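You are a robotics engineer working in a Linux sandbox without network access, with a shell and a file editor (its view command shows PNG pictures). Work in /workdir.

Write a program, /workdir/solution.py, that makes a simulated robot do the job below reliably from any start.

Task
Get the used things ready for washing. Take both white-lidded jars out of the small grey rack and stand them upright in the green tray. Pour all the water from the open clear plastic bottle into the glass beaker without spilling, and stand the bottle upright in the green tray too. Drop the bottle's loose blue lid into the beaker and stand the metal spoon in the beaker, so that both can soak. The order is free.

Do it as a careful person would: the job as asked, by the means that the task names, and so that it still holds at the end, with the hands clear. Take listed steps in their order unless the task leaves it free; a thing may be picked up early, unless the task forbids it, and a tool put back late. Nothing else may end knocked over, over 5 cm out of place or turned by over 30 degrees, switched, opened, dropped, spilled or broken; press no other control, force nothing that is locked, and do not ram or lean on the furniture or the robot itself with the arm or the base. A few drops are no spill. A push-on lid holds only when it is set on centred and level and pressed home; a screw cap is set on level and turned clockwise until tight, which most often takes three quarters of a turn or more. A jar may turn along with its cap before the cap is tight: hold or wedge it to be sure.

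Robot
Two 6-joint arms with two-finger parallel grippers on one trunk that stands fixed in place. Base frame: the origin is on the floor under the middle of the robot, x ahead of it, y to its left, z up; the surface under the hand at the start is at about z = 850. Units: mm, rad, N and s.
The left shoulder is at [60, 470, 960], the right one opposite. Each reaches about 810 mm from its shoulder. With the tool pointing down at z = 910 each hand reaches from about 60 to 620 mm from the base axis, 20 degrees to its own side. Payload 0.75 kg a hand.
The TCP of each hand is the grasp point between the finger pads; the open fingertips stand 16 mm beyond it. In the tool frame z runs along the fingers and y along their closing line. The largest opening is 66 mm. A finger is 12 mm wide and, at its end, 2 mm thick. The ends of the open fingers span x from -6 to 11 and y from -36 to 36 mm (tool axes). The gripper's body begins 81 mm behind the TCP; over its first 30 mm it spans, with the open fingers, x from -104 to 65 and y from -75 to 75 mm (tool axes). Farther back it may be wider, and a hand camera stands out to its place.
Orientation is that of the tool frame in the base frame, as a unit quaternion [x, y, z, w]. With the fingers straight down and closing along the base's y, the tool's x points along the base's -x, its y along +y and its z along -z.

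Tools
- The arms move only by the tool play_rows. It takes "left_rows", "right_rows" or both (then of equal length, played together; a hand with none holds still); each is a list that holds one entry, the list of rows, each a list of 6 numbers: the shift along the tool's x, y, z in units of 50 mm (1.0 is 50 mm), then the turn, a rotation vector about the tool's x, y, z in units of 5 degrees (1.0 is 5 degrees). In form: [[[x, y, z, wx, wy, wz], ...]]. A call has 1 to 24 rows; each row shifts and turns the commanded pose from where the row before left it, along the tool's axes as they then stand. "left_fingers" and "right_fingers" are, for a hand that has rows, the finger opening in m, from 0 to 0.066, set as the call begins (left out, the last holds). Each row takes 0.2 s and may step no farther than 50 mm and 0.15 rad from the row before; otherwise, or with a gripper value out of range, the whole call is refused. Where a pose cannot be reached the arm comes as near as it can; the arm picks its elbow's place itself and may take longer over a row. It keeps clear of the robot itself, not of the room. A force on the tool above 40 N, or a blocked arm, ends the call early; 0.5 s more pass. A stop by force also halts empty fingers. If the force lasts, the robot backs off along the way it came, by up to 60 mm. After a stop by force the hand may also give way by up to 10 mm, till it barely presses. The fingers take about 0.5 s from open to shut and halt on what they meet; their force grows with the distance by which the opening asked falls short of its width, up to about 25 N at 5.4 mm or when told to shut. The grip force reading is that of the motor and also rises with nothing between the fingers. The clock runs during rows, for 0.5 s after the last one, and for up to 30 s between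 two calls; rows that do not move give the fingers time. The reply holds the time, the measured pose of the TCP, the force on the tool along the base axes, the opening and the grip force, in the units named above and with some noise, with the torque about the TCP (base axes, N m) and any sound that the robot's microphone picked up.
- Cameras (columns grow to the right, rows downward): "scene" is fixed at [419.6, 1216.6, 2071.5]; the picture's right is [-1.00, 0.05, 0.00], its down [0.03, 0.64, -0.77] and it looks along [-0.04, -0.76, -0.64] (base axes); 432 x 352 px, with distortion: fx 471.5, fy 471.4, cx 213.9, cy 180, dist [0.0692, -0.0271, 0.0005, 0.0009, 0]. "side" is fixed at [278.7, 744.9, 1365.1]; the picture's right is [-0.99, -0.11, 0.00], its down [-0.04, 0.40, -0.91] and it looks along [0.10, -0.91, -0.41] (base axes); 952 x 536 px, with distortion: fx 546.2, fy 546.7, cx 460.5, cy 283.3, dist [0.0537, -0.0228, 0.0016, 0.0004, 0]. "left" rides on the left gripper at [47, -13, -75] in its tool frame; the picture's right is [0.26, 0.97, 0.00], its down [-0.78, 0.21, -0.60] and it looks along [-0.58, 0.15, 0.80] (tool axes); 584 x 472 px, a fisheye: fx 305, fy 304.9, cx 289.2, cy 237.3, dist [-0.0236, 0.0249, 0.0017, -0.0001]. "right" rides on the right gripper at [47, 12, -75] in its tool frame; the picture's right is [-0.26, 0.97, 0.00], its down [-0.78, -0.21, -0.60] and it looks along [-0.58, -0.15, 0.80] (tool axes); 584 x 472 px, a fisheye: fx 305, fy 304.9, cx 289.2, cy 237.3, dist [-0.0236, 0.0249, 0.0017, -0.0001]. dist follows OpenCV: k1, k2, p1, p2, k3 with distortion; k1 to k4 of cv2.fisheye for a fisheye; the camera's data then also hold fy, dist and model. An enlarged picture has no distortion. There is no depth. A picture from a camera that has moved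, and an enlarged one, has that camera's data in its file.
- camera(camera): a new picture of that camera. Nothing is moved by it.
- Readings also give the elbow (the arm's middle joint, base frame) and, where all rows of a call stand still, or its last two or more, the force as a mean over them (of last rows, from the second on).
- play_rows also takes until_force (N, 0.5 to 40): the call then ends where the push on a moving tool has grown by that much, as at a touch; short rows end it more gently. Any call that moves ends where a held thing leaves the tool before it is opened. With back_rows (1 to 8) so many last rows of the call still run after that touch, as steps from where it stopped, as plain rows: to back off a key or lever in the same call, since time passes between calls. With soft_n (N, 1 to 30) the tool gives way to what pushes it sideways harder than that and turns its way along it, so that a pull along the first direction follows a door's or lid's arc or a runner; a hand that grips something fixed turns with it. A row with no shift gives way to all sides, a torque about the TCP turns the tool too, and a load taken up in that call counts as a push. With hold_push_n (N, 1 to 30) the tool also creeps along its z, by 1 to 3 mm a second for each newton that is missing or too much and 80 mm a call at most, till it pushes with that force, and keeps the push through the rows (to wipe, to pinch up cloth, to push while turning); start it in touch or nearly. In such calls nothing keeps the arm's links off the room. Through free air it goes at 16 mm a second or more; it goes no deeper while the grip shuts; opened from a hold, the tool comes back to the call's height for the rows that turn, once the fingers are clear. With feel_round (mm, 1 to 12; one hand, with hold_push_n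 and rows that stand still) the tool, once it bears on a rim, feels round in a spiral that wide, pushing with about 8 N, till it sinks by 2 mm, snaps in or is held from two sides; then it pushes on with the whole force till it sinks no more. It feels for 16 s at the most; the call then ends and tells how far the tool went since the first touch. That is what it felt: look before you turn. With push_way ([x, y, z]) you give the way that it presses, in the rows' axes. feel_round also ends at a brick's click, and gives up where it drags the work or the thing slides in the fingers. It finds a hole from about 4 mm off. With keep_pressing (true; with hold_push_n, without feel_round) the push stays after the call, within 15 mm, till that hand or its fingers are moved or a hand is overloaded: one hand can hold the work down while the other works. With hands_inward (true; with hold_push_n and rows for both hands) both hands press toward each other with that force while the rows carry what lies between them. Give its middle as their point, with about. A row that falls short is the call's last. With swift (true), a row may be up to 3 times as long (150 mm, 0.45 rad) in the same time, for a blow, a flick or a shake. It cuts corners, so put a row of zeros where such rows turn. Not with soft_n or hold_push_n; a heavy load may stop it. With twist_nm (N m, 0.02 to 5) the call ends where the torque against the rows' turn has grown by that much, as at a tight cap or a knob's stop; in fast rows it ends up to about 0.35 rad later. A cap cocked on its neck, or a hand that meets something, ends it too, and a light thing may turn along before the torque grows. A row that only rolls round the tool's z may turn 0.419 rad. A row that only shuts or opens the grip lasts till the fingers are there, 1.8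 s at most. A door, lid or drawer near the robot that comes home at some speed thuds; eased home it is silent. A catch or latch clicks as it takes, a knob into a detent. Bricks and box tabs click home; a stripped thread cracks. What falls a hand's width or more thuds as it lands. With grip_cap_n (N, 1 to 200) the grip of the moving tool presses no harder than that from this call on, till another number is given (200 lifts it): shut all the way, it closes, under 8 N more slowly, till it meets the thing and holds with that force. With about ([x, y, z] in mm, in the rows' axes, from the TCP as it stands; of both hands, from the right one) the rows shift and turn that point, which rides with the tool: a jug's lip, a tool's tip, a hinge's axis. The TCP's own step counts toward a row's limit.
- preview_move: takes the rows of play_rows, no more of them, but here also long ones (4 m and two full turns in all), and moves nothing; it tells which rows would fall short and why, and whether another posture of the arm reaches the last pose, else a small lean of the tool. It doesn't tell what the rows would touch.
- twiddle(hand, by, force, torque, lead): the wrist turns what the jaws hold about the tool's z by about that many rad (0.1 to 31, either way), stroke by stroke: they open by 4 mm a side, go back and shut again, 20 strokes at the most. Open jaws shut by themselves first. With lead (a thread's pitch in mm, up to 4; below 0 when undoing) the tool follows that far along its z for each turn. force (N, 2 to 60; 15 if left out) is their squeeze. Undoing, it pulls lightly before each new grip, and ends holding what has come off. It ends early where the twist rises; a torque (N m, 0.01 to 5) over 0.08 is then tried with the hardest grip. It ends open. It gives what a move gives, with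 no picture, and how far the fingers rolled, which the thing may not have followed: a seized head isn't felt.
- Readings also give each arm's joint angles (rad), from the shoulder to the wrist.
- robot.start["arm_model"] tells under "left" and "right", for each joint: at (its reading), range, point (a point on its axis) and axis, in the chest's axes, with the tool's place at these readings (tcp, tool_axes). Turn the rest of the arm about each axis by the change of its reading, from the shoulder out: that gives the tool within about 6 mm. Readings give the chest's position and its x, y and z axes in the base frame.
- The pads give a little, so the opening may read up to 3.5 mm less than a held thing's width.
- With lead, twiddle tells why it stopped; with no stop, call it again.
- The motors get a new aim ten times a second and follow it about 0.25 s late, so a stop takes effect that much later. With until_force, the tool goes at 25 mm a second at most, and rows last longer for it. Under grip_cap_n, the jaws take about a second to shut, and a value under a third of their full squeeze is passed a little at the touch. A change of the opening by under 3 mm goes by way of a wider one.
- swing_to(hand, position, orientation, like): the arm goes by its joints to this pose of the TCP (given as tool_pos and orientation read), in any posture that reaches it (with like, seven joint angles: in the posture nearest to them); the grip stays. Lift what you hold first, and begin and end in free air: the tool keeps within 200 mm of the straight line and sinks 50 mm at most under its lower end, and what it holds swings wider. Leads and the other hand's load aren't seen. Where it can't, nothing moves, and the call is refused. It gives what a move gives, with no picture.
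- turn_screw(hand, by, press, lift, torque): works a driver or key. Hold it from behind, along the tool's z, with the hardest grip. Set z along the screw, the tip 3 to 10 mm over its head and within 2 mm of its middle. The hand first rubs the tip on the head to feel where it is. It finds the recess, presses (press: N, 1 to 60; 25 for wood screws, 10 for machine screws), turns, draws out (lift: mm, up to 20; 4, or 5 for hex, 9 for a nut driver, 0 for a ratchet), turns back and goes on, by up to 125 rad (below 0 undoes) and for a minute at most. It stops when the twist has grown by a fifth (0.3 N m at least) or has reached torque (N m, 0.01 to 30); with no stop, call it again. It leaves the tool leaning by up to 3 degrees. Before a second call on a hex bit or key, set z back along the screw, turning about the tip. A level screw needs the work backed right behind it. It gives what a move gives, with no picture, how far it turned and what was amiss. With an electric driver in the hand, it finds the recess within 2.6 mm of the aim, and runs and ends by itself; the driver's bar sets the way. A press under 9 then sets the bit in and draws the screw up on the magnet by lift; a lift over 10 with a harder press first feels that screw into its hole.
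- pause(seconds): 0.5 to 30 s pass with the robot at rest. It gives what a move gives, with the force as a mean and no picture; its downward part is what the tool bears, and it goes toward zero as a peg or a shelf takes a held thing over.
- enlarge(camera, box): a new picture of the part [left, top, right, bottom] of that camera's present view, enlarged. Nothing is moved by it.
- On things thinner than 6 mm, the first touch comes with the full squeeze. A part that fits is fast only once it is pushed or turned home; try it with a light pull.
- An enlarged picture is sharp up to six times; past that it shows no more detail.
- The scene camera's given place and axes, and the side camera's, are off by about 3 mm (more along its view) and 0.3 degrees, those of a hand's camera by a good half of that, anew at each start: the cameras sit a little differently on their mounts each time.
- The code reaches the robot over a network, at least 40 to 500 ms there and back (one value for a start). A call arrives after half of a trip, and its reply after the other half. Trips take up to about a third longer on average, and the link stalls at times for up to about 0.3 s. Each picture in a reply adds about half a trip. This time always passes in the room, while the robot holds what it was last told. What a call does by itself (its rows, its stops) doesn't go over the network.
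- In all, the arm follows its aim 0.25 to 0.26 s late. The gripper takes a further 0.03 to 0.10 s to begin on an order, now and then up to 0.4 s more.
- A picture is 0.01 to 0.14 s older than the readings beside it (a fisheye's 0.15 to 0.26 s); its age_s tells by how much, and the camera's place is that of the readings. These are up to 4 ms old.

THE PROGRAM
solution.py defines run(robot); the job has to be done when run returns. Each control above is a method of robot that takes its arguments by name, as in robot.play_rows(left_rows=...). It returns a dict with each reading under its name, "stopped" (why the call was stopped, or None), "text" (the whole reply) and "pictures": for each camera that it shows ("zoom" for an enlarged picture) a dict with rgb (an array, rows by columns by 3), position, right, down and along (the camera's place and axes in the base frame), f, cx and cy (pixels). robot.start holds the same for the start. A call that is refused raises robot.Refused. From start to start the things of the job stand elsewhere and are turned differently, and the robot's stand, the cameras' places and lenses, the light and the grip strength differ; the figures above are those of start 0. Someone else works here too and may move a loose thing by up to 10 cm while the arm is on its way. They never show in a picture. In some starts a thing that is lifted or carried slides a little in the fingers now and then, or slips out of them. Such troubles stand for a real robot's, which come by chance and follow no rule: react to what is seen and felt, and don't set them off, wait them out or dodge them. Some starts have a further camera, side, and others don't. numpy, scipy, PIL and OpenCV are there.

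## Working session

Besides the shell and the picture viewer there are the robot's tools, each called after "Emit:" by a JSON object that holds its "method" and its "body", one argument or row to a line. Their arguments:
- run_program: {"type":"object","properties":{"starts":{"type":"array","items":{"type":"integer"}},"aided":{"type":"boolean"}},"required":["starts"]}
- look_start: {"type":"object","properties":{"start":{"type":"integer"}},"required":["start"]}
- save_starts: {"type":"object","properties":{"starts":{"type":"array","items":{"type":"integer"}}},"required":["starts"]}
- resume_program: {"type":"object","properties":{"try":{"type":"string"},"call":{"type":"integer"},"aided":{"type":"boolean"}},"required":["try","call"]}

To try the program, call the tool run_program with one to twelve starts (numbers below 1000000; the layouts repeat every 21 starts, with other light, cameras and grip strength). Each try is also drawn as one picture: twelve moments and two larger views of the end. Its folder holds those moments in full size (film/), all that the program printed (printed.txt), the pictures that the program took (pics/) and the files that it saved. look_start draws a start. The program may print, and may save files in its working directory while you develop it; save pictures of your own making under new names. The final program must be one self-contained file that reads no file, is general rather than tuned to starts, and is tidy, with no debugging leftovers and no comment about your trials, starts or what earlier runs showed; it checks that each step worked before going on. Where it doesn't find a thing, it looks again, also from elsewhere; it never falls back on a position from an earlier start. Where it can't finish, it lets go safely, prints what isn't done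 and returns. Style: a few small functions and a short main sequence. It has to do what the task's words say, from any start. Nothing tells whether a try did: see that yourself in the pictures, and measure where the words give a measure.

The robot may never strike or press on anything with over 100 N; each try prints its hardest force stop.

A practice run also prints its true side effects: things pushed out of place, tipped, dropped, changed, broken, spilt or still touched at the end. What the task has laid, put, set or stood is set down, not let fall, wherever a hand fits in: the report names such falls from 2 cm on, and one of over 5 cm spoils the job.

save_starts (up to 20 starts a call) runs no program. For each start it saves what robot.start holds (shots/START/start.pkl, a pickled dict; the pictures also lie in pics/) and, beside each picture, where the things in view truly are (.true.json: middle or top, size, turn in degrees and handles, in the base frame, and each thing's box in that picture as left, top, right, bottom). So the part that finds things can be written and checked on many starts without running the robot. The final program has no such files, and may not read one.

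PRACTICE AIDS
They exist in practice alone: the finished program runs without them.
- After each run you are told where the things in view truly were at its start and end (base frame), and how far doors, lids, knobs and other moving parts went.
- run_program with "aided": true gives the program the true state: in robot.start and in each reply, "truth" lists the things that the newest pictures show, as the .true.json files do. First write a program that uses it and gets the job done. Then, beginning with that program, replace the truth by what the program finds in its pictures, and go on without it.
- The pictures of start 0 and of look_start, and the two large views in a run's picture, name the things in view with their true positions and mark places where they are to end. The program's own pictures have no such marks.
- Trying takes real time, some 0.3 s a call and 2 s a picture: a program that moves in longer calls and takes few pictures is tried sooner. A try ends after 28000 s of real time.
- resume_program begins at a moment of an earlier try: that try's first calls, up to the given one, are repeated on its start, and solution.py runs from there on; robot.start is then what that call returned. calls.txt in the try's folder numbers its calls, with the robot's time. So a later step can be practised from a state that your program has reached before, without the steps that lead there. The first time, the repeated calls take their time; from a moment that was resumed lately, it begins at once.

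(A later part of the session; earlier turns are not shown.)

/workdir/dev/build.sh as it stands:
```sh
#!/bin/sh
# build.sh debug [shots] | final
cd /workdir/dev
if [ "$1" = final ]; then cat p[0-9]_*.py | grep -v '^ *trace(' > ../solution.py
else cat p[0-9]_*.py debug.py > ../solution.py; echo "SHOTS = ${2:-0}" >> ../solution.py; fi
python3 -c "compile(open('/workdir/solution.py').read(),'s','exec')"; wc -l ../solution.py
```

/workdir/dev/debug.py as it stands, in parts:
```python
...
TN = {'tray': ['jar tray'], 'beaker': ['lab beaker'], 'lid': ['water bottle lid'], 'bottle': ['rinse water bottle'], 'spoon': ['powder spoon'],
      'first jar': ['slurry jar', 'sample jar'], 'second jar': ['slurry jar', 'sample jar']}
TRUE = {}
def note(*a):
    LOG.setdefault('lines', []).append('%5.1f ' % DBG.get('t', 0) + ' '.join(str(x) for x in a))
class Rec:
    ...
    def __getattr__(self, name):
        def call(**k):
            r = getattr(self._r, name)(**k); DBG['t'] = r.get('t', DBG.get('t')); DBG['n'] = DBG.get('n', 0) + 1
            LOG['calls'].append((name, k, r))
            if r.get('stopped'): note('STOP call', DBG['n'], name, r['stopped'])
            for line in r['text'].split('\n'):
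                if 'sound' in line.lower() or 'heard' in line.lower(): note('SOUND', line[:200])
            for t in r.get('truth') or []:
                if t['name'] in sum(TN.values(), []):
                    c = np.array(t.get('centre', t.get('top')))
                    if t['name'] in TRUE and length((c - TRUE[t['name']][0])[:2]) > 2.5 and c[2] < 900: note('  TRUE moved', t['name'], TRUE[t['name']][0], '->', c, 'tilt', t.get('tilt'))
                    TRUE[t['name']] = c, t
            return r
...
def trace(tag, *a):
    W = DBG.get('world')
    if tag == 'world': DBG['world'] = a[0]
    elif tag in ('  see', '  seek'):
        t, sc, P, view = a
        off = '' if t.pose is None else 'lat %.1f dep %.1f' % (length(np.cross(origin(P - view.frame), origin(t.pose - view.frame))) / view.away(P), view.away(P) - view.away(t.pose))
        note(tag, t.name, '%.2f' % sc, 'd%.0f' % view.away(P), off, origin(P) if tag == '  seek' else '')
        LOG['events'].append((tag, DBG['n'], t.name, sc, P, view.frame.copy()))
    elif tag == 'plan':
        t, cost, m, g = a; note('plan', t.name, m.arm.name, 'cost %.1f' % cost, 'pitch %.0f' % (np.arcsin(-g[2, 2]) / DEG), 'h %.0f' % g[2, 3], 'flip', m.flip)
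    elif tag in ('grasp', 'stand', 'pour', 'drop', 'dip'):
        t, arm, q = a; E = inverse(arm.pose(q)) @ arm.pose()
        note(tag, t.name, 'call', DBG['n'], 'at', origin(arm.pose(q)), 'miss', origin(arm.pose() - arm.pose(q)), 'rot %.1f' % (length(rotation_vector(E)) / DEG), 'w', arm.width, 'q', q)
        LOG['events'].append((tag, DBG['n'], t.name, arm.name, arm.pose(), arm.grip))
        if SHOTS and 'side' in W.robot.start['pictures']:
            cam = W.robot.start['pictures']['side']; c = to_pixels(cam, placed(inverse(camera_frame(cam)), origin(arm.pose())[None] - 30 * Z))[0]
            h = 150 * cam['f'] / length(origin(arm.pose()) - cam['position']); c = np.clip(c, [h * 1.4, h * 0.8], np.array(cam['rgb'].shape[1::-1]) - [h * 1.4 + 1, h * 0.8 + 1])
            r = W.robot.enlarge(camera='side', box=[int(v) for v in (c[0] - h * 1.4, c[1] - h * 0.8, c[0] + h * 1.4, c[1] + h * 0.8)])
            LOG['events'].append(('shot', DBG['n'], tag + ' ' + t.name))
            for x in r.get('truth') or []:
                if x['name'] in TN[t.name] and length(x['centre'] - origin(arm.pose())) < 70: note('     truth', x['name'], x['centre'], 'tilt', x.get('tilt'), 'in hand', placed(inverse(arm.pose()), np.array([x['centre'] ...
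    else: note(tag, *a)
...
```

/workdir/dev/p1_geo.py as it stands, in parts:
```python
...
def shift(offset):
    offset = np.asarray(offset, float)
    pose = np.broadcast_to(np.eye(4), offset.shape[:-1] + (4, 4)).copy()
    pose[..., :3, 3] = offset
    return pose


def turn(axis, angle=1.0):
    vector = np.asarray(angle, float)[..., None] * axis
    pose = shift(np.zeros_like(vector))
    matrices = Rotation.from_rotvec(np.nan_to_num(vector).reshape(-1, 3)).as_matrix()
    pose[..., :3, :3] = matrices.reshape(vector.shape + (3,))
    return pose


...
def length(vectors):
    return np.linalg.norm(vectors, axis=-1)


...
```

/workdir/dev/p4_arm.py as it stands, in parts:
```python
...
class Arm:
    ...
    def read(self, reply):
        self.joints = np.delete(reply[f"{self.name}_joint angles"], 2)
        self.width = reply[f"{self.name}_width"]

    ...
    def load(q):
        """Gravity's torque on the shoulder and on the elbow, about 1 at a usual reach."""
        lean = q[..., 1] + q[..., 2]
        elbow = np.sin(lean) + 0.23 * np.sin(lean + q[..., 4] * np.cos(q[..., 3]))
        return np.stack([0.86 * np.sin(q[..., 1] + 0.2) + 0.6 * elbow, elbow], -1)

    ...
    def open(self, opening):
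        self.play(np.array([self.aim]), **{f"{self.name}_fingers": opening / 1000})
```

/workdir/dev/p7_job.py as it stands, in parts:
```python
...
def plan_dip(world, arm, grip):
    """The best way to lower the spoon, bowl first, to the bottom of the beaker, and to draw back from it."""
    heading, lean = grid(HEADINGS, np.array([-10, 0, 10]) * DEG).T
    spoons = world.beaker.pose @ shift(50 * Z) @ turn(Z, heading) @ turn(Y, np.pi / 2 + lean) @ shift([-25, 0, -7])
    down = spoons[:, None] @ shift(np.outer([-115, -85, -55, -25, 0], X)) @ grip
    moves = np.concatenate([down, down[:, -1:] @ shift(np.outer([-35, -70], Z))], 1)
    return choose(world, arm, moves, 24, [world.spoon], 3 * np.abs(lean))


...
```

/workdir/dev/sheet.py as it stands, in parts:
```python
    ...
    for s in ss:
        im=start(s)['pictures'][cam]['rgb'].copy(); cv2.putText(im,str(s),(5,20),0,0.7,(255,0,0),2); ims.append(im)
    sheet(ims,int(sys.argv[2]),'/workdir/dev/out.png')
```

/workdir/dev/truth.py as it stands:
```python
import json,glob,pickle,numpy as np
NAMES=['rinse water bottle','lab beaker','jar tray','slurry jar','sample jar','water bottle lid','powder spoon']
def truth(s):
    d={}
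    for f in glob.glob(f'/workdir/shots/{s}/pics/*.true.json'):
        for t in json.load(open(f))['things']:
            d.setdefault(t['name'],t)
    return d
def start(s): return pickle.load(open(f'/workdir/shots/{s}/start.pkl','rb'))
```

View /workdir/runs/008_start0/film.png

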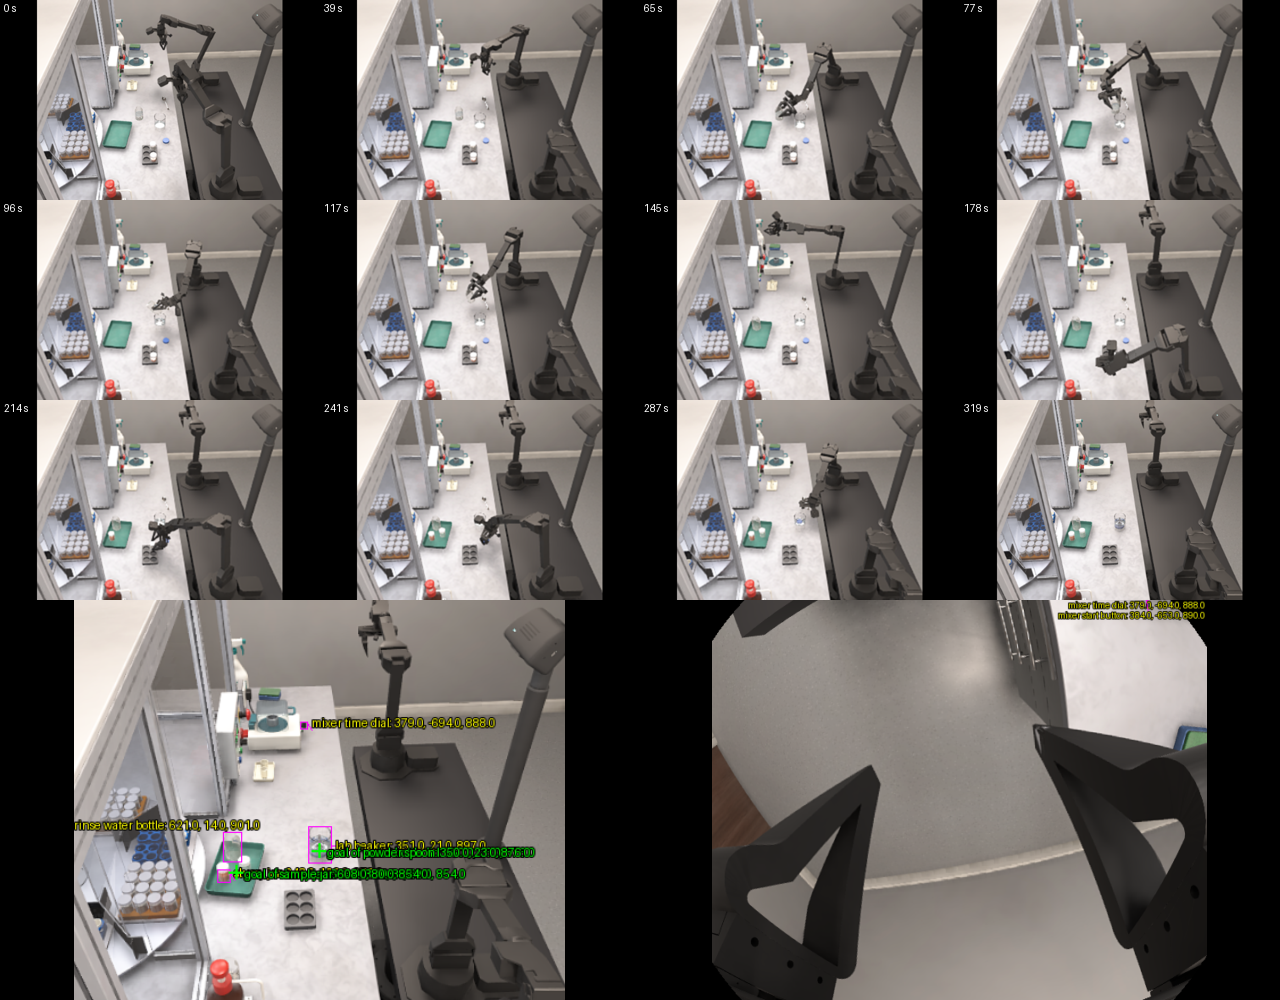

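```bash
cd /workdir/runs/008_start0; cat trace.txt | cut -c1-190; ls pics | tr '\n' ' '; cat printed.txt | tail -5
```

```text
 15.8   seek tray 0.74 d1683  [605.9  71.2 852. ]
 15.8   seek rack 0.66 d1567  [418.6 232.5 852. ]
 15.8   seek beaker 0.74 d1712  [348.2  17.3 852. ]
 15.8   seek lid 0.85 d1634  [317.9 133.6 852. ]
 15.8   seek first jar 0.69 d1543  [398.7 271.2 852. ]
 15.8   seek second jar 0.62 d1594  [398.9 191.  852. ]
 15.8   seek bottle 0.67 d1780  [478.8 -78.8 852. ]
 15.8   seek spoon 0.64 d1884  [ 293.1 -214.   852. ]
 15.8 plan bottle right cost 6.8 pitch 20 h 52 flip -1
 42.5 look right call 17 [ 296.9  -35.3 1031.3] held None
 43.6   see beaker 0.54 d272 lat 1.0 dep -2.4 
 43.6   see lid 0.80 d307 lat 0.8 dep 3.4 
 43.6   see second jar 0.44 d367 lat 10.7 dep 3.9 
 43.6   see bottle 0.24 d357 lat 2.2 dep 7.7 
 43.6   see spoon 0.60 d315 lat 3.5 dep -6.6 
 43.6   see beaker 0.50 d269 lat 0.9 dep -8.3 
 43.6   see lid 0.77 d305 lat 1.8 dep -4.9 
 43.6   see second jar 0.43 d367 lat 4.4 dep -1.4 
 43.6   see bottle 0.20 d354 lat 2.5 dep 2.4 
 43.6   see spoon 0.60 d319 lat 0.3 dep 3.4 
 43.6   errors [ 1.  -0.2  0.3 -3.8 -0.  -0.1 -0.1  0.1 -0.1 -0.7] [-6.5 -5.8 -1.8  0.2 -0.2  0.1]
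 50.9 look right call 21 [ 424.6 -170.1  997.3] held None
 51.9   see tray 0.77 d406 lat 0.8 dep 2.6 
 51.9   see rack 0.41 d507 lat 2.2 dep -8.2 
 51.9   see beaker 0.63 d327 lat 2.8 dep -6.4 
 51.9   see lid 0.66 d469 lat 2.4 dep 27.4 
 51.9   see second jar 0.41 d480 lat 1.6 dep 1.5 
 51.9   see bottle 0.48 d246 lat 3.3 dep -2.6 
 51.9   see tray 0.75 d398 lat 1.4 dep -1.7 
 51.9   see rack 0.41 d504 lat 1.6 dep -10.4 
 51.9   see beaker 0.63 d326 lat 1.0 dep -5.5 
 51.9   see lid 0.66 d468 lat 2.2 dep 27.7 
 51.9   see second jar 0.40 d478 lat 1.2 dep 1.1 
 51.9   see bottle 0.48 d247 lat 0.4 dep 1.5 
 51.9   errors [ 1.4  0.1  0.3 -3.6  0.3  0.3  0.   0.1  0.5  0.1] [ 0.5 -5.8  0.5  0.3 -0.5 -0.1]
 51.9 plan bottle right cost 6.2 pitch 20 h 52 flip -1
 59.2 look right call 24 [ 399.3 -117.8  928.8] held None
 60.3   see tray 0.57 d355 lat 10.6 dep -9.7 
 60.3   see bottle 0.35 d184 lat 2.6 dep -0.0 
 60.3   errors [ 0.5 -0.2  0.6 -3.3  0.4 -0.6 -0.1  0.3  0.2  0.6] [-2.2 -0.8  3.1  0.3 -0.   0.6]
 64.7 grasp bottle call 26 at [478.4 -81.5 902. ] miss [-1.2  1.2 -2.9] rot 0.5 w 48.6 q [ 0.9  0.5  1.9  0.9 -0.6 -0.5]
 64.7      truth rinse water bottle [480.0, -70.0, 897.0] tilt 0 in hand [-0.4  8.2  7.1]
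 70.0 look right call 31 [ 260.6 -190.1  957.6] held bottle
 71.1   see beaker 0.50 d311 lat 2.5 dep -1.9 
 71.1   see lid 0.73 d422 lat 6.1 dep 21.3 
 71.1   see second jar 0.33 d454 lat 13.0 dep -29.4 
 71.1   errors [ 0.5 -0.5  0.3 -3.4  0.6 -0.6 -0.   0.1  0.   1. ] [-3.6 -1.8  2.4 -0.2 -0.3  0.5]
 82.3 pour bottle call 34 at [400.4  -8.3 984.1] miss [ 1.2 -2.3 -1.6] rot 0.6 w 48.6 q [ 0.8  0.4  1.5  0.4  0.6 -1.8]
 82.3      truth rinse water bottle [402.0, -1.0, 980.0] tilt 61 in hand [-4.9 -3.6  7.9]
 90.1 pour bottle call 37 at [398.1  -7.3 985.3] miss [-1.2  0.4  0.8] rot 0.1 w 48.2 q [ 1.   0.3  1.6 -0.6  0.5 -1.1]
 90.1      truth rinse water bottle [399.0, 1.0, 984.0] tilt 91 in hand [-3.7 -4.2  6.3]
100.6 pour bottle call 41 at [ 376.3    2.4 1006.2] miss [-1.   0.3  0.4] rot 0.6 w 48.2 q [ 1.2  0.4  1.7 -1.7  0.9 -0.5]
100.6      truth rinse water bottle [375.0, 11.0, 1004.0] tilt 135 in hand [-5.9 -5.7  3. ]
119.0 look right call 48 [ 427.4 -179.2  927. ] held bottle
120.0   see tray 0.75 d391 lat 2.2 dep 6.4 
120.0   errors [ 0.7 -0.5  0.4 -3.4  0.5 -0.4 -0.   0.1  0.1  0.8] [-2.7 -2.4  1.1 -0.2 -0.4  0. ]
120.0 tray 3.204924500143947 [-58.5 -23.5   4. ]
127.0   TRUE moved sample jar [772. 123. 911.] -> [401. 200. 878.] tilt 0
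129.3   TRUE moved sample jar [772. 123. 911.] -> [401. 200. 878.] tilt 0
129.3 stand bottle call 51 at [619.    8.8 902. ] miss [-0.  -0.6 -0.4] rot 0.3 w 48.2 q [ 0.6  1.   0.9 -1.6 -0.4  1.5]
129.3   TRUE moved sample jar [772. 123. 911.] -> [401. 200. 878.] tilt 0
129.3      truth rinse water bottle [622.0, 16.0, 902.0] tilt 3 in hand [-3.2  1.3  7.6]
130.4   TRUE moved sample jar [772. 123. 911.] -> [401. 200. 878.] tilt 0
133.1   TRUE moved sample jar [772. 123. 911.] -> [401. 200. 878.] tilt 0
133.9 look right call 57 [576.7 -65.3 937. ] held None
134.9   see tray 0.63 d229 lat 3.1 dep -1.5 
134.9   see bottle 0.30 d177 lat 5.1 dep -6.7 
134.9   seek bottle 0.27 d177 lat 5.5 dep -6.2 [617.3   1.  852. ]
134.9   errors [ 0.5 -0.8  0.3 -3.3  0.7 -0.5  0.1  0.2 -0.   0.8] [-2.8 -1.1  1.   0.1 -0.4  0.2]
134.9 PRINT Trouble with: stand the bottle in the tray: the bottle is not seen standing
134.9 trouble
151.0   seek bottle 0.49 d1731  [620.8   4.1 852. ]
151.0 plan first jar left cost 2.1 pitch 40 h 46 flip 1
161.5 look left call 73 [ 330.1  242.2 1034. ] held None
162.6   see tray 0.67 d453 lat 2.5 dep -4.6 
162.6   see rack 0.59 d294 lat 0.8 dep 1.2 
162.6   see lid 0.79 d290 lat 0.4 dep -0.4 
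162.6   see first jar 0.62 d279 lat 1.2 dep -0.3 
162.6   see second jar 0.62 d286 lat 3.5 dep -2.1 
162.6   see bottle 0.45 d526 lat 4.8 dep 30.2 
162.6   see tray 0.74 d459 lat 0.9 dep 0.3 
162.6   see rack 0.59 d293 lat 0.2 dep -3.4 
162.6   see lid 0.82 d292 lat 0.8 dep 2.6 
162.6   see first jar 0.64 d278 lat 1.0 dep -4.1 
162.6   see second jar 0.65 d287 lat 1.1 dep -2.9 
162.6   see bottle 0.46 d525 lat 1.1 dep 30.2 
162.6   errors [-0.9 -0.2 -0.   5.3 -0.9  3.3 -0.  -0.  -0.5  0.1] [-0.8  1.7 -2.2  0.1  0.1  0.2]
167.6 look left call 76 [ 236.5  -27.4 1044.6] held None
168.7   see tray 0.66 d510 lat 1.3 dep -9.3 
168.7   see rack 0.35 d449 lat 3.7 dep 3.7 
168.7   see beaker 0.60 d311 lat 1.0 dep 0.7 
168.7   see lid 0.83 d342 lat 2.4 dep 7.5 
168.7   see first jar 0.54 d466 lat 1.5 dep 8.1 
168.7   see second jar 0.46 d391 lat 3.0 dep -17.4 
168.7   see bottle 0.38 d506 lat 1.4 dep -13.3 
168.7   see spoon 0.60 d326 lat 1.0 dep 0.9 
168.7   see tray 0.67 d510 lat 1.8 dep -5.9 
168.7   see rack 0.35 d449 lat 1.3 dep 4.9 
168.7   see beaker 0.61 d311 lat 0.8 dep 2.2 
168.7   see lid 0.84 d342 lat 0.1 dep 8.6 
168.7   see first jar 0.54 d468 lat 0.5 dep 11.5 
168.7   see second jar 0.46 d390 lat 2.2 dep -15.9 
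168.7   see bottle 0.38 d508 lat 0.9 dep -8.9 
168.7   see spoon 0.60 d327 lat 0.6 dep 2.4 
168.7   errors [-1.4 -0.1  0.2  5.7 -0.5  2.7 -0.1  0.1 -0.4 -0.5] [ 0.7 -0.7 -0.2 -0.4  0.3 -0.1]
168.7 plan first jar left cost 2.1 pitch 40 h 46 flip 1
178.3   TRUE moved sample jar [772. 243. 911.] -> [401. 200. 878.] tilt 0
178.3 look left call 80 [407.8 340.5 958.1] held None
179.4   TRUE moved sample jar [772. 243. 911.] -> [401. 200. 878.] tilt 0
179.4   TRUE moved sample jar [772. 243. 911.] -> [401. 200. 878.] tilt 0
179.4   see tray 0.66 d424 lat 3.4 dep -5.3 
179.4   see rack 0.46 d233 lat 4.5 dep 1.2 
179.4   see beaker 0.39 d424 lat 1.3 dep -11.8 
179.4   see lid 0.73 d345 lat 2.2 dep 12.5 
179.4   see first jar 0.55 d197 lat 3.3 dep 1.5 
179.4   see second jar 0.59 d269 lat 3.0 dep 3.7 
179.4   errors [-1.5  0.1  0.   5.5 -0.5  2.5  0.1 -0.  -0.5 -0.2] [-1.8 -0.6  0.6 -0.5 -0.  -0.7]
182.4   TRUE moved sample jar [772. 243. 911.] -> [401. 200. 878.] tilt 0
183.9   TRUE moved slurry jar [401. 280. 878.] -> [398. 280. 879.] tilt 2
183.9   TRUE moved sample jar [772. 243. 911.] -> [401. 200. 878.] tilt 0
183.9 grasp first jar call 82 at [399.1 272.6 900. ] miss [-2.8 -0.6 -1.5] rot 0.8 w 32.8 q [ 0.2  0.3  2.   0.9  1.1 -2.2]
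183.9   TRUE moved sample jar [772. 243. 911.] -> [401. 200. 878.] tilt 0
183.9      truth slurry jar [398.0, 280.0, 879.0] tilt 2 in hand [20.2  1.1  6.3]
185.9   TRUE moved sample jar [772. 243. 911.] -> [400. 200. 878.] tilt 0
190.1   TRUE moved sample jar [772. 243. 911.] -> [400. 200. 878.] tilt 0
190.1 look left call 87 [496.5 340.2 974.6] held first jar
191.1   TRUE moved sample jar [772. 243. 911.] -> [400. 200. 878.] tilt 0
191.1   TRUE moved sample jar [772. 243. 911.] -> [400. 200. 878.] tilt 0
191.1   see tray 0.78 d382 lat 3.7 dep -7.3 
191.1   see bottle 0.42 d441 lat 1.1 dep -5.8 
191.1   errors [-1.6  0.1 -0.   5.4 -0.5  2.5  0.1  0.1 -0.6 -0.1] [-1.9 -1.7  1.3 -0.4  0.4 -1.1]
191.1 tray 1.1865404479113282 [ 32.8 -30.7   4. ]
197.0   TRUE moved sample jar [772. 243. 911.] -> [400. 200. 878.] tilt 0
199.0   TRUE moved sample jar [772. 203. 911.] -> [400. 200. 878.] tilt 0
201.3   TRUE moved slurry jar [644. 110. 917.] -> [642. 106. 879.] tilt 3
201.3   TRUE moved sample jar [772. 203. 911.] -> [400. 200. 878.] tilt 0
201.3 stand first jar call 90 at [642.   96.9 896. ] miss [-1.1 -1.3  1.8] rot 0.2 w 32.8 q [ 0.7  0.9  1.  -0.8  0.6  0.9]
201.3   TRUE moved sample jar [772. 203. 911.] -> [400. 200. 878.] tilt 0
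201.3      truth slurry jar [642.0, 105.0, 879.0] tilt 3 in hand [15.   9.5 11.3]
202.4   TRUE moved sample jar [772. 203. 911.] -> [400. 200. 878.] tilt 0
204.8   TRUE moved sample jar [772. 203. 911.] -> [400. 200. 878.] tilt 0
205.7   TRUE moved sample jar [772. 203. 911.] -> [400. 200. 878.] tilt 0
205.7 look left call 96 [574.6 111.5 954.5] held None
206.8   TRUE moved sample jar [772. 203. 911.] -> [400. 200. 878.] tilt 0
206.8   TRUE moved sample jar [772. 203. 911.] -> [400. 200. 878.] tilt 0
206.8   see tray 0.58 d177 lat 3.2 dep 1.4 
206.8   see first jar 0.61 d194 lat 1.6 dep -1.2 
206.8   see bottle 0.39 d207 lat 1.2 dep -2.1 
206.8   errors [-1.5  0.   0.   5.5 -0.7  2.5  0.2  0.2 -0.7 -0.2] [-1.7 -1.8  0.8 -0.4  0.5 -1.8]
206.8 plan second jar left cost 1.1 pitch 52 h 46 flip 1
206.8 plan second jar left cost 1.1 pitch 52 h 46 flip 1
210.6   TRUE moved sample jar [772. 203. 911.] -> [400. 200. 878.] tilt 0
210.6 look left call 99 [344.4 191.9 970.6] held None
211.7   see rack 0.56 d225 lat 1.4 dep -1.2 
211.7   see second jar 0.60 d203 lat 1.3 dep -1.1 
211.7   errors [-1.5  0.2 -0.1  5.4 -0.6  2.6  0.2  0.3 -0.7 -0.2] [-1.9 -1.8  1.1 -0.2  0.3 -1.6]
215.9   TRUE moved sample jar [772. 243. 911.] -> [400. 200. 878.] tilt 0
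215.9 grasp second jar call 101 at [398.8 192.2 900. ] miss [-0.2 -0.4  1.3] rot 0.5 w 33.5 q [ 0.9  0.2  2.  -1.   0.7  1.5]
215.9   TRUE moved sample jar [772. 243. 911.] -> [400. 200. 878.] tilt 0
215.9      truth sample jar [400.0, 200.0, 878.0] tilt 0 in hand [13.2  8.4 19.1]
220.7 look left call 106 [ 424.1  268.7 1029.2] held second jar
221.7   see tray 0.73 d389 lat 1.8 dep -7.2 
221.7   see first jar 0.60 d397 lat 2.0 dep -7.8 
221.7   see bottle 0.43 d459 lat 1.3 dep 20.0 
221.7   errors [-1.5  0.2 -0.1  5.4 -0.6  2.6  0.2  0.2 -0.7 -0.2] [-1.8 -1.6  1.  -0.2  0.3 -1.6]
221.7 tray 0.34837868497621377 [ 0.  30.7  4. ]
227.8   TRUE moved sample jar [772. 162. 911.] -> [581.  83. 878.] tilt 0
227.8 stand second jar call 108 at [576.5  75.4 896. ] miss [ 1.2 -1.2  3.3] rot 0.4 w 33.5 q [ 0.8  0.8  1.1 -0.6  0.8  0.7]
227.8   TRUE moved sample jar [772. 162. 911.] -> [581.  83. 878.] tilt 0
227.8      truth sample jar [581.0, 83.0, 878.0] tilt 0 in hand [12.2  9.4 17.5]
228.8   TRUE moved sample jar [772. 162. 911.] -> [581.  83. 878.] tilt 0
231.2   TRUE moved sample jar [772. 162. 911.] -> [581.  83. 878.] tilt 0
232.1   TRUE moved sample jar [772. 162. 911.] -> [581.  83. 878.] tilt 0
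232.1 look left call 114 [519.5  87.2 965.2] held None
233.2   TRUE moved sample jar [772. 162. 911.] -> [581.  83. 878.] tilt 0
233.2   TRUE moved sample jar [772. 162. 911.] -> [581.  83. 878.] tilt 0
233.2   see tray 0.51 d227 lat 0.9 dep -1.8 
233.2   see first jar 0.56 d248 lat 2.0 dep -3.1 
233.2   see second jar 0.65 d204 lat 0.6 dep 0.4 
233.2   see bottle 0.45 d242 lat 0.9 dep -7.1 
233.2   errors [-1.5  0.1 -0.   5.4 -0.6  2.6  0.2  0.2 -0.7 -0.2] [-1.5 -1.8  1.  -0.3  0.3 -1.6]
233.2 plan lid left cost 9.0 pitch 75 h 17 flip 1
233.2 plan lid left cost 9.0 pitch 75 h 17 flip 1
236.6   TRUE moved sample jar [772. 162. 911.] -> [581.  83. 878.] tilt 0
236.6 look left call 117 [296.1 150.7 951.7] held None
237.7   see tray 0.52 d420 lat 2.4 dep 0.3 
237.7   see rack 0.71 d250 lat 1.6 dep -2.0 
237.7   see lid 0.83 d191 lat 1.1 dep 0.4 
237.7   see first jar 0.37 d470 lat 3.8 dep 28.1 
237.7   see second jar 0.46 d388 lat 1.9 dep -2.8 
237.7   see bottle 0.43 d455 lat 1.0 dep 4.8 
237.7   errors [-1.5  0.3  0.   5.5 -0.6  2.6  0.1  0.1 -0.7 -0.3] [-1.4 -1.1  0.6 -0.7  0.1 -1.6]
242.1 grasp lid call 119 at [315.1 134.5 866.3] miss [-1.3 -1.9  3.1] rot 0.6 w 36.7 q [ 1.   0.3  2.  -0.2  0.7  0.4]
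242.1      truth water bottle lid [319.0, 138.0, 856.0] tilt 0 in hand [ 2.5  7.5 13.1]
247.1 look left call 124 [ 365.5  165.7 1087.2] held lid
248.1   see rack 0.81 d315 lat 0.8 dep -3.4 
248.1   see beaker 0.68 d354 lat 2.2 dep -3.8 
248.1   see spoon 0.34 d546 lat 8.5 dep 27.2 
248.1   errors [-1.5  0.4  0.1  5.5 -0.7  2.6  0.1  0.1 -0.8 -0.3] [-1.7 -1.2  0.5 -0.9  0.3 -1.6]
253.2 drop lid call 126 at [346.8  18.2 966.3] miss [ 0.3 -1.7 -2.7] rot 0.1 w 36.7 q [ 1.   0.5  1.3 -0.1  1.2 -0.1]
253.2      truth water bottle lid [351.0, 21.0, 951.0] tilt 1 in hand [ 5.1  5.7 11.6]
254.3   TRUE moved water bottle lid [351.  21. 951.] -> [351.  16. 875.] tilt 16
257.6 look left call 132 [ 334.8   38.9 1053.8] held None
258.6   see tray 0.63 d439 lat 10.0 dep 26.5 
258.6   see beaker 0.66 d280 lat 1.3 dep -2.5 
258.6   see first jar 0.48 d419 lat 1.7 dep -16.2 
258.6   see second jar 0.66 d372 lat 1.7 dep -15.6 
258.6   errors [-1.5  0.4  0.1  5.5 -0.7  2.5  0.1  0.  -0.8 -0.3] [-2.2 -1.7  0.2 -1.2  0.8 -1.7]
258.6 plan spoon right cost 7.5 pitch 58 h 17 flip 1
258.6 plan spoon right cost 7.5 pitch 58 h 17 flip 1
282.7 look right call 140 [ 275.8 -127.3  937.1] held None
283.7   see spoon 0.62 d188 lat 7.4 dep -8.8 
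283.7   errors [ 0.5 -0.6  0.5 -3.3  0.7 -0.5  0.2 -0.1  0.   0.5] [-1.5 -3.2  2.8  1.4  1.   1.4]
287.8 grasp spoon call 142 at [ 283.5 -173.9  863.3] miss [-2.2  4.3  5.9] rot 0.9 w 7.2 q [ 1.1  0.5  1.6 -0.3  1.4 -0.6]
287.8      truth powder spoon [294.0, -206.0, 857.0] tilt 8 in hand [26.2 -4.  30.5]
289.9   TRUE moved powder spoon [ 294. -206.  857.] -> [ 296. -210.  894.] tilt 7
294.4 look right call 147 [ 330.9 -129.  1062.5] held spoon
295.4   see beaker 0.70 d329 lat 3.0 dep -3.0 
295.4   errors [ 0.6 -0.7  0.5 -3.2  0.7 -0.4  0.2 -0.2 -0.1  0.5] [-0.9 -3.5  3.   1.3  1.3  1.2]
298.3 dip spoon call 148 at [ 351.1   35.8 1081.5] miss [ 1.1 -1.7 -3.2] rot 0.7 w 7.2 q [ 0.9  0.3  1.3  0.6  0.8 -0.8]
298.3      truth powder spoon [351.0, 45.0, 1030.0] tilt 80 in hand [28.2  2.4 40.6]
301.8 dip spoon call 150 at [349.   15.9 968.2] miss [ 1.9  4.2 12.7] rot 1.9 w 7.2 q [ 0.9  0.4  1.6  0.9  0.6 -1.1]
301.8   TRUE moved sample jar [772. 123. 911.] -> [581.  83. 878.] tilt 0
301.8      truth powder spoon [351.0, 30.0, 933.0] tilt 80 in hand [30.3  1.5 38.4]
302.6   TRUE moved sample jar [772. 123. 911.] -> [581.  83. 878.] tilt 0
305.0   TRUE moved sample jar [772. 123. 911.] -> [581.  83. 878.] tilt 0
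306.4 look right call 156 [ 342.7  -38.6 1010.3] held None
307.5   see tray 0.62 d371 lat 5.9 dep -16.8 
307.5   see rack 0.42 d413 lat 2.1 dep 3.9 
307.5   see beaker 0.57 d219 lat 2.4 dep -6.1 
307.5   see first jar 0.49 d421 lat 3.9 dep -2.6 
307.5   see second jar 0.57 d362 lat 3.7 dep -5.0 
307.5   see bottle 0.39 d376 lat 1.8 dep 8.1 
307.5   errors [ 0.8 -0.5  0.3 -3.2  0.8 -0.3  0.2 -0.2 -0.3  0.4] [-0.1 -4.2  3.9  0.8  1.2  1.7]
000_left.json 000_left.png 000_right.json 000_right.png 000_scene.json 000_scene.png 000_side.json 000_side.png 010_zoom.json 010_zoom.png 011_zoom.json 011_zoom.png 012_zoom.json 012_zoom.png 013_zoom.json 013_zoom.png 014_zoom.json 014_zoom.png 015_zoom.json 015_zoom.png 020_right.json 020_right.png 025_right.json 025_right.png 029_right.json 029_right.png 033_zoom.json 033_zoom.png 038_right.json 038_right.png 044_zoom.json 044_zoom.png 048_zoom.json 048_zoom.png 054_zoom.json 054_zoom.png 062_right.json 062_right.png 067_zoom.json 067_zoom.png 073_right.json 073_right.png 081_zoom.json 081_zoom.png 082_zoom.json 082_zoom.png 083_zoom.json 083_zoom.png 084_zoom.json 084_zoom.png 085_zoom.json 085_zoom.png 086_zoom.json 086_zoom.png 091_left.json 091_left.png 095_left.json 095_left.png 100_left.json 100_left.png 103_zoom.json 103_zoom.png 108_left.json 108_left.png 113_zoom.json 113_zoom.png 118_left.json 118_left.png 121_left.json 121_left.png 125_zoom.json 125_zoom.png 129_left.json 129_left.png 133_zoom.json 133_zoom.png 138_left.json 138_left.png 141_left.json 141_left.png 145_zoom.json 145_zoom.png 149_left.json 149_left.png 152_zoom.json 152_zoom.png 158_left.json 158_left.png 167_right.json 167_right.png 171_zoom.json 171_zoom.png 175_right.json 175_right.png 177_zoom.json 177_zoom.png 180_zoom.json 180_zoom.png 185_right.json 185_right.png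 135 Trouble with: stand the bottle in the tray: the bottle is not seen standing
robot time 319, real 777, calls 159
```

```bash
cd /workdir/dev; cat sheet.py; cat > shots.py <<'E'
# shots.py RUN [names...] : contact sheet of the side-camera shots of a debug run
import sys,pickle,cv2,numpy as np
L=pickle.load(open(f'/workdir/runs/{sys.argv[1]}/log.pkl','rb'))
ims=[]
for e in L['events']:
    if e[0]=='shot' and (len(sys.argv)<3 or any(a in e[2] for a in sys.argv[2:])):
        im=L['calls'][e[1]-1][2]['pictures']['zoom']['rgb'][...,::-1]
        h,w=im.shape[:2]; im=cv2.resize(im[:,int(w*.2):int(w*.8)],(400,376),interpolation=cv2.INTER_AREA).copy()
        cv2.putText(im,f'{e[1]} {e[2]}',(4,16),0,0.55,(0,0,255),2); ims.append(im)
while len(ims)%4: ims.append(ims[0]*0)
cv2.imwrite('out.png',np.vstack([np.hstack(ims[i:i+4]) for i in range(0,len(ims),4)]))
E
python3 shots.py 008_start0
```

```text
import sys,cv2,numpy as np
from truth import *
def sheet(imgs,cols,path,size=None):
    out=[]
    for im in imgs:
        if size: im=cv2.resize(im,size,interpolation=cv2.INTER_AREA)
        out.append(im)
    h=max(i.shape[0] for i in out); w=max(i.shape[1] for i in out)
    rows=(len(out)+cols-1)//cols
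    S=np.zeros((rows*h,cols*w,3),np.uint8)
    for k,i in enumerate(out):
        S[k//cols*h:k//cols*h+i.shape[0],k%cols*w:k%cols*w+i.shape[1]]=i
    cv2.imwrite(path,S[:,:,::-1])
if __name__=='__main__':
    cam=sys.argv[1]; ss=[int(a) for a in sys.argv[3:]]
    ims=[]
    for s in ss:
        im=start(s)['pictures'][cam]['rgb'].copy(); cv2.putText(im,str(s),(5,20),0,0.7,(255,0,0),2); ims.append(im)
    sheet(ims,int(sys.argv[2]),'/workdir/dev/out.png')
```

View /workdir/dev/out.png

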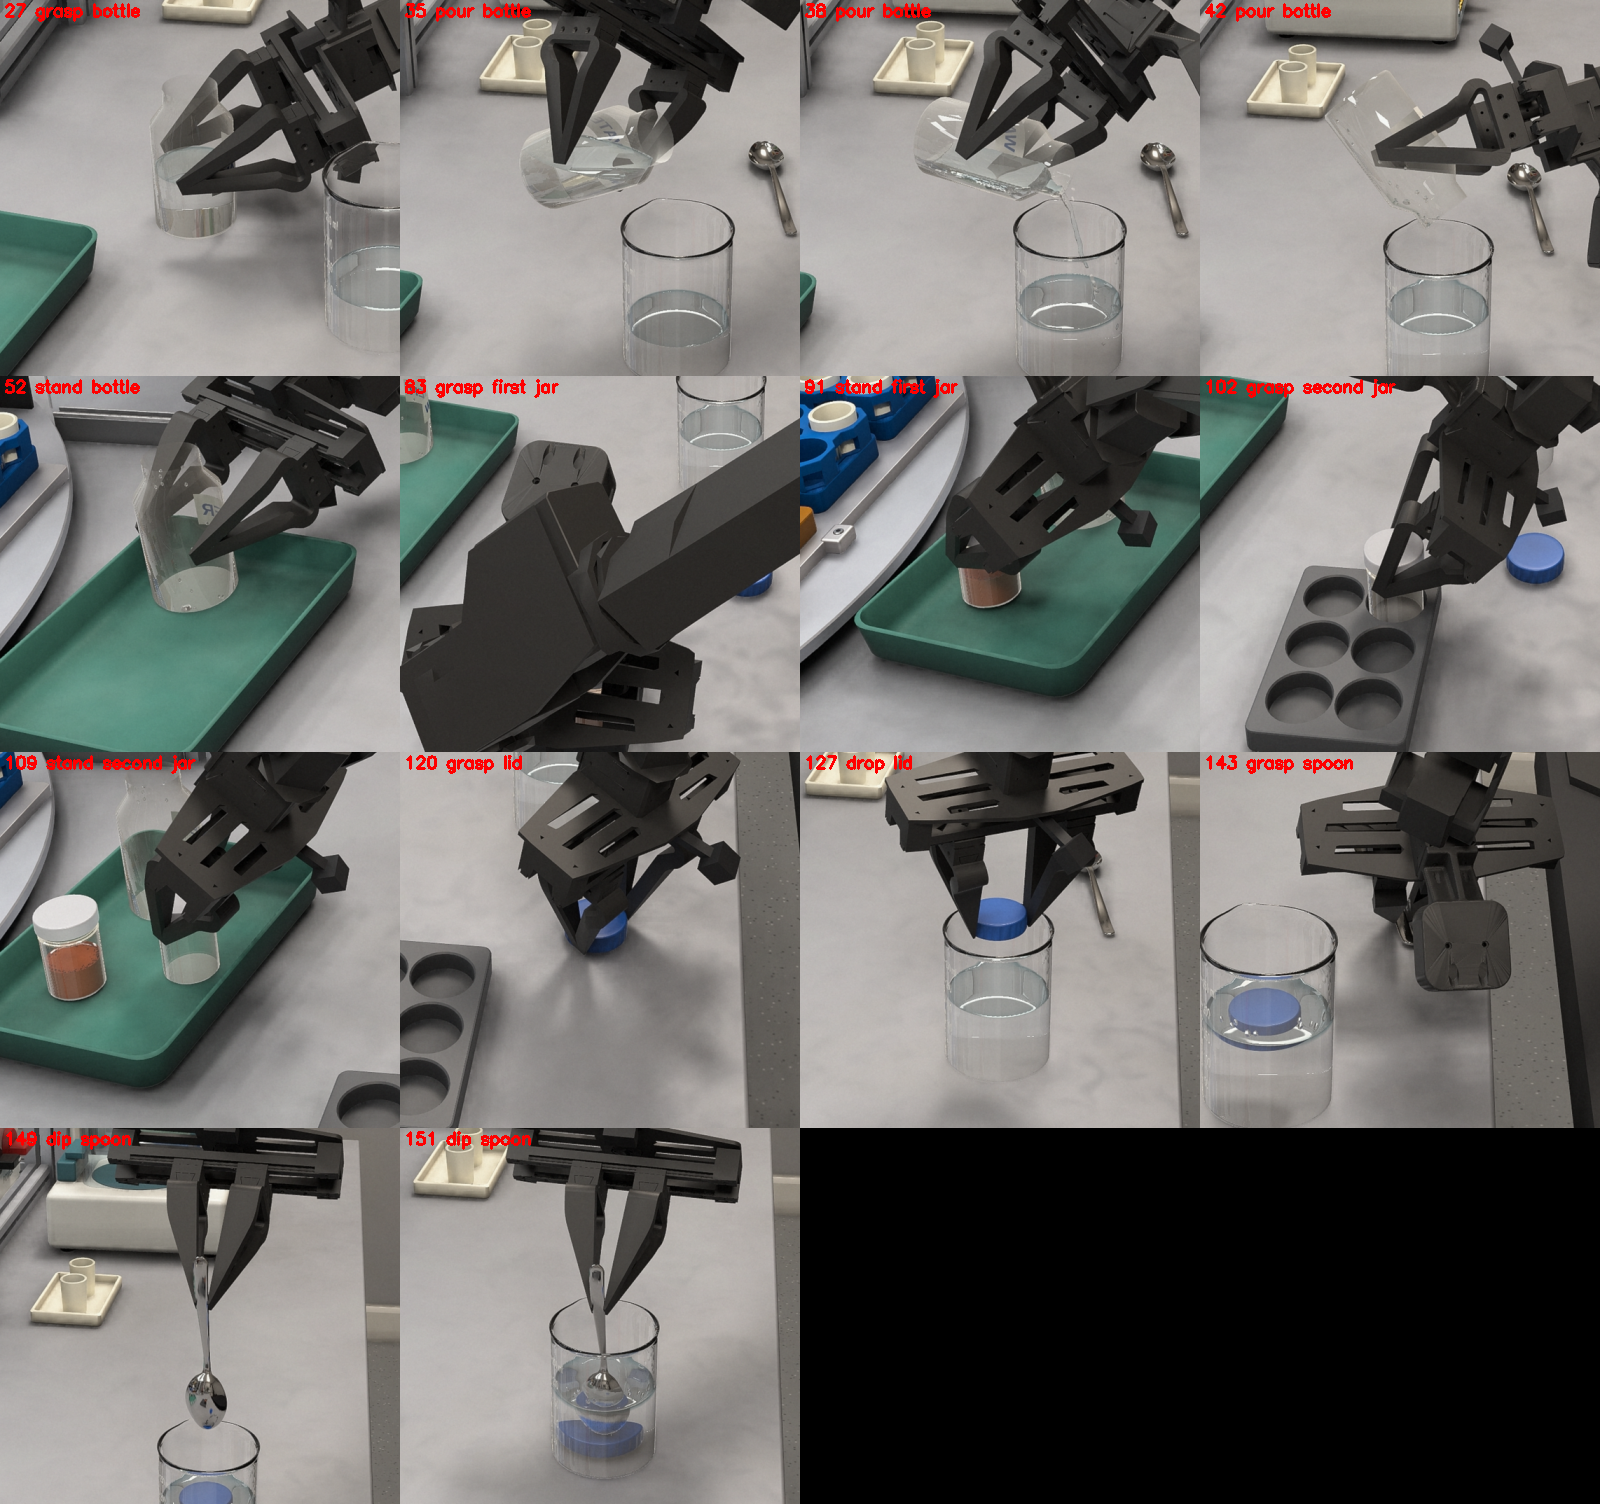

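```bash
cd /workdir/dev; python3 - <<'E'
s=open('debug.py').read()
s=s.replace("if t['name'] in sum(TN.values(), []):","if t['name'] in sum(TN.values(), []) and t.get('centre', t.get('top'))[0] < 720:")
s=s.replace("if t['name'] in TRUE and length((c - TRUE[t['name']][0])[:2]) > 2.5 and c[2] < 900:","if t['name'] in TRUE and length((c - TRUE[t['name']][0])[:2]) > 2.5 and c[2] < 905:")
s=s.replace("note('  TRUE moved',","note('  TRUE moved call', DBG['n'],")
s=s.replace("    elif tag in ('  see', '  seek'):","    elif tag in ('  see', '  seek') and a[1] > -9:")
open('debug.py','w').write(s)
s=open('p7_job.py').read()
s=s.replace("shift(50 * Z) @ turn(Z, heading)","shift(56 * Z) @ turn(Z, heading)")
open('p7_job.py','w').write(s)
E
./build.sh debug 1
```

```text
1143 ../solution.py
```

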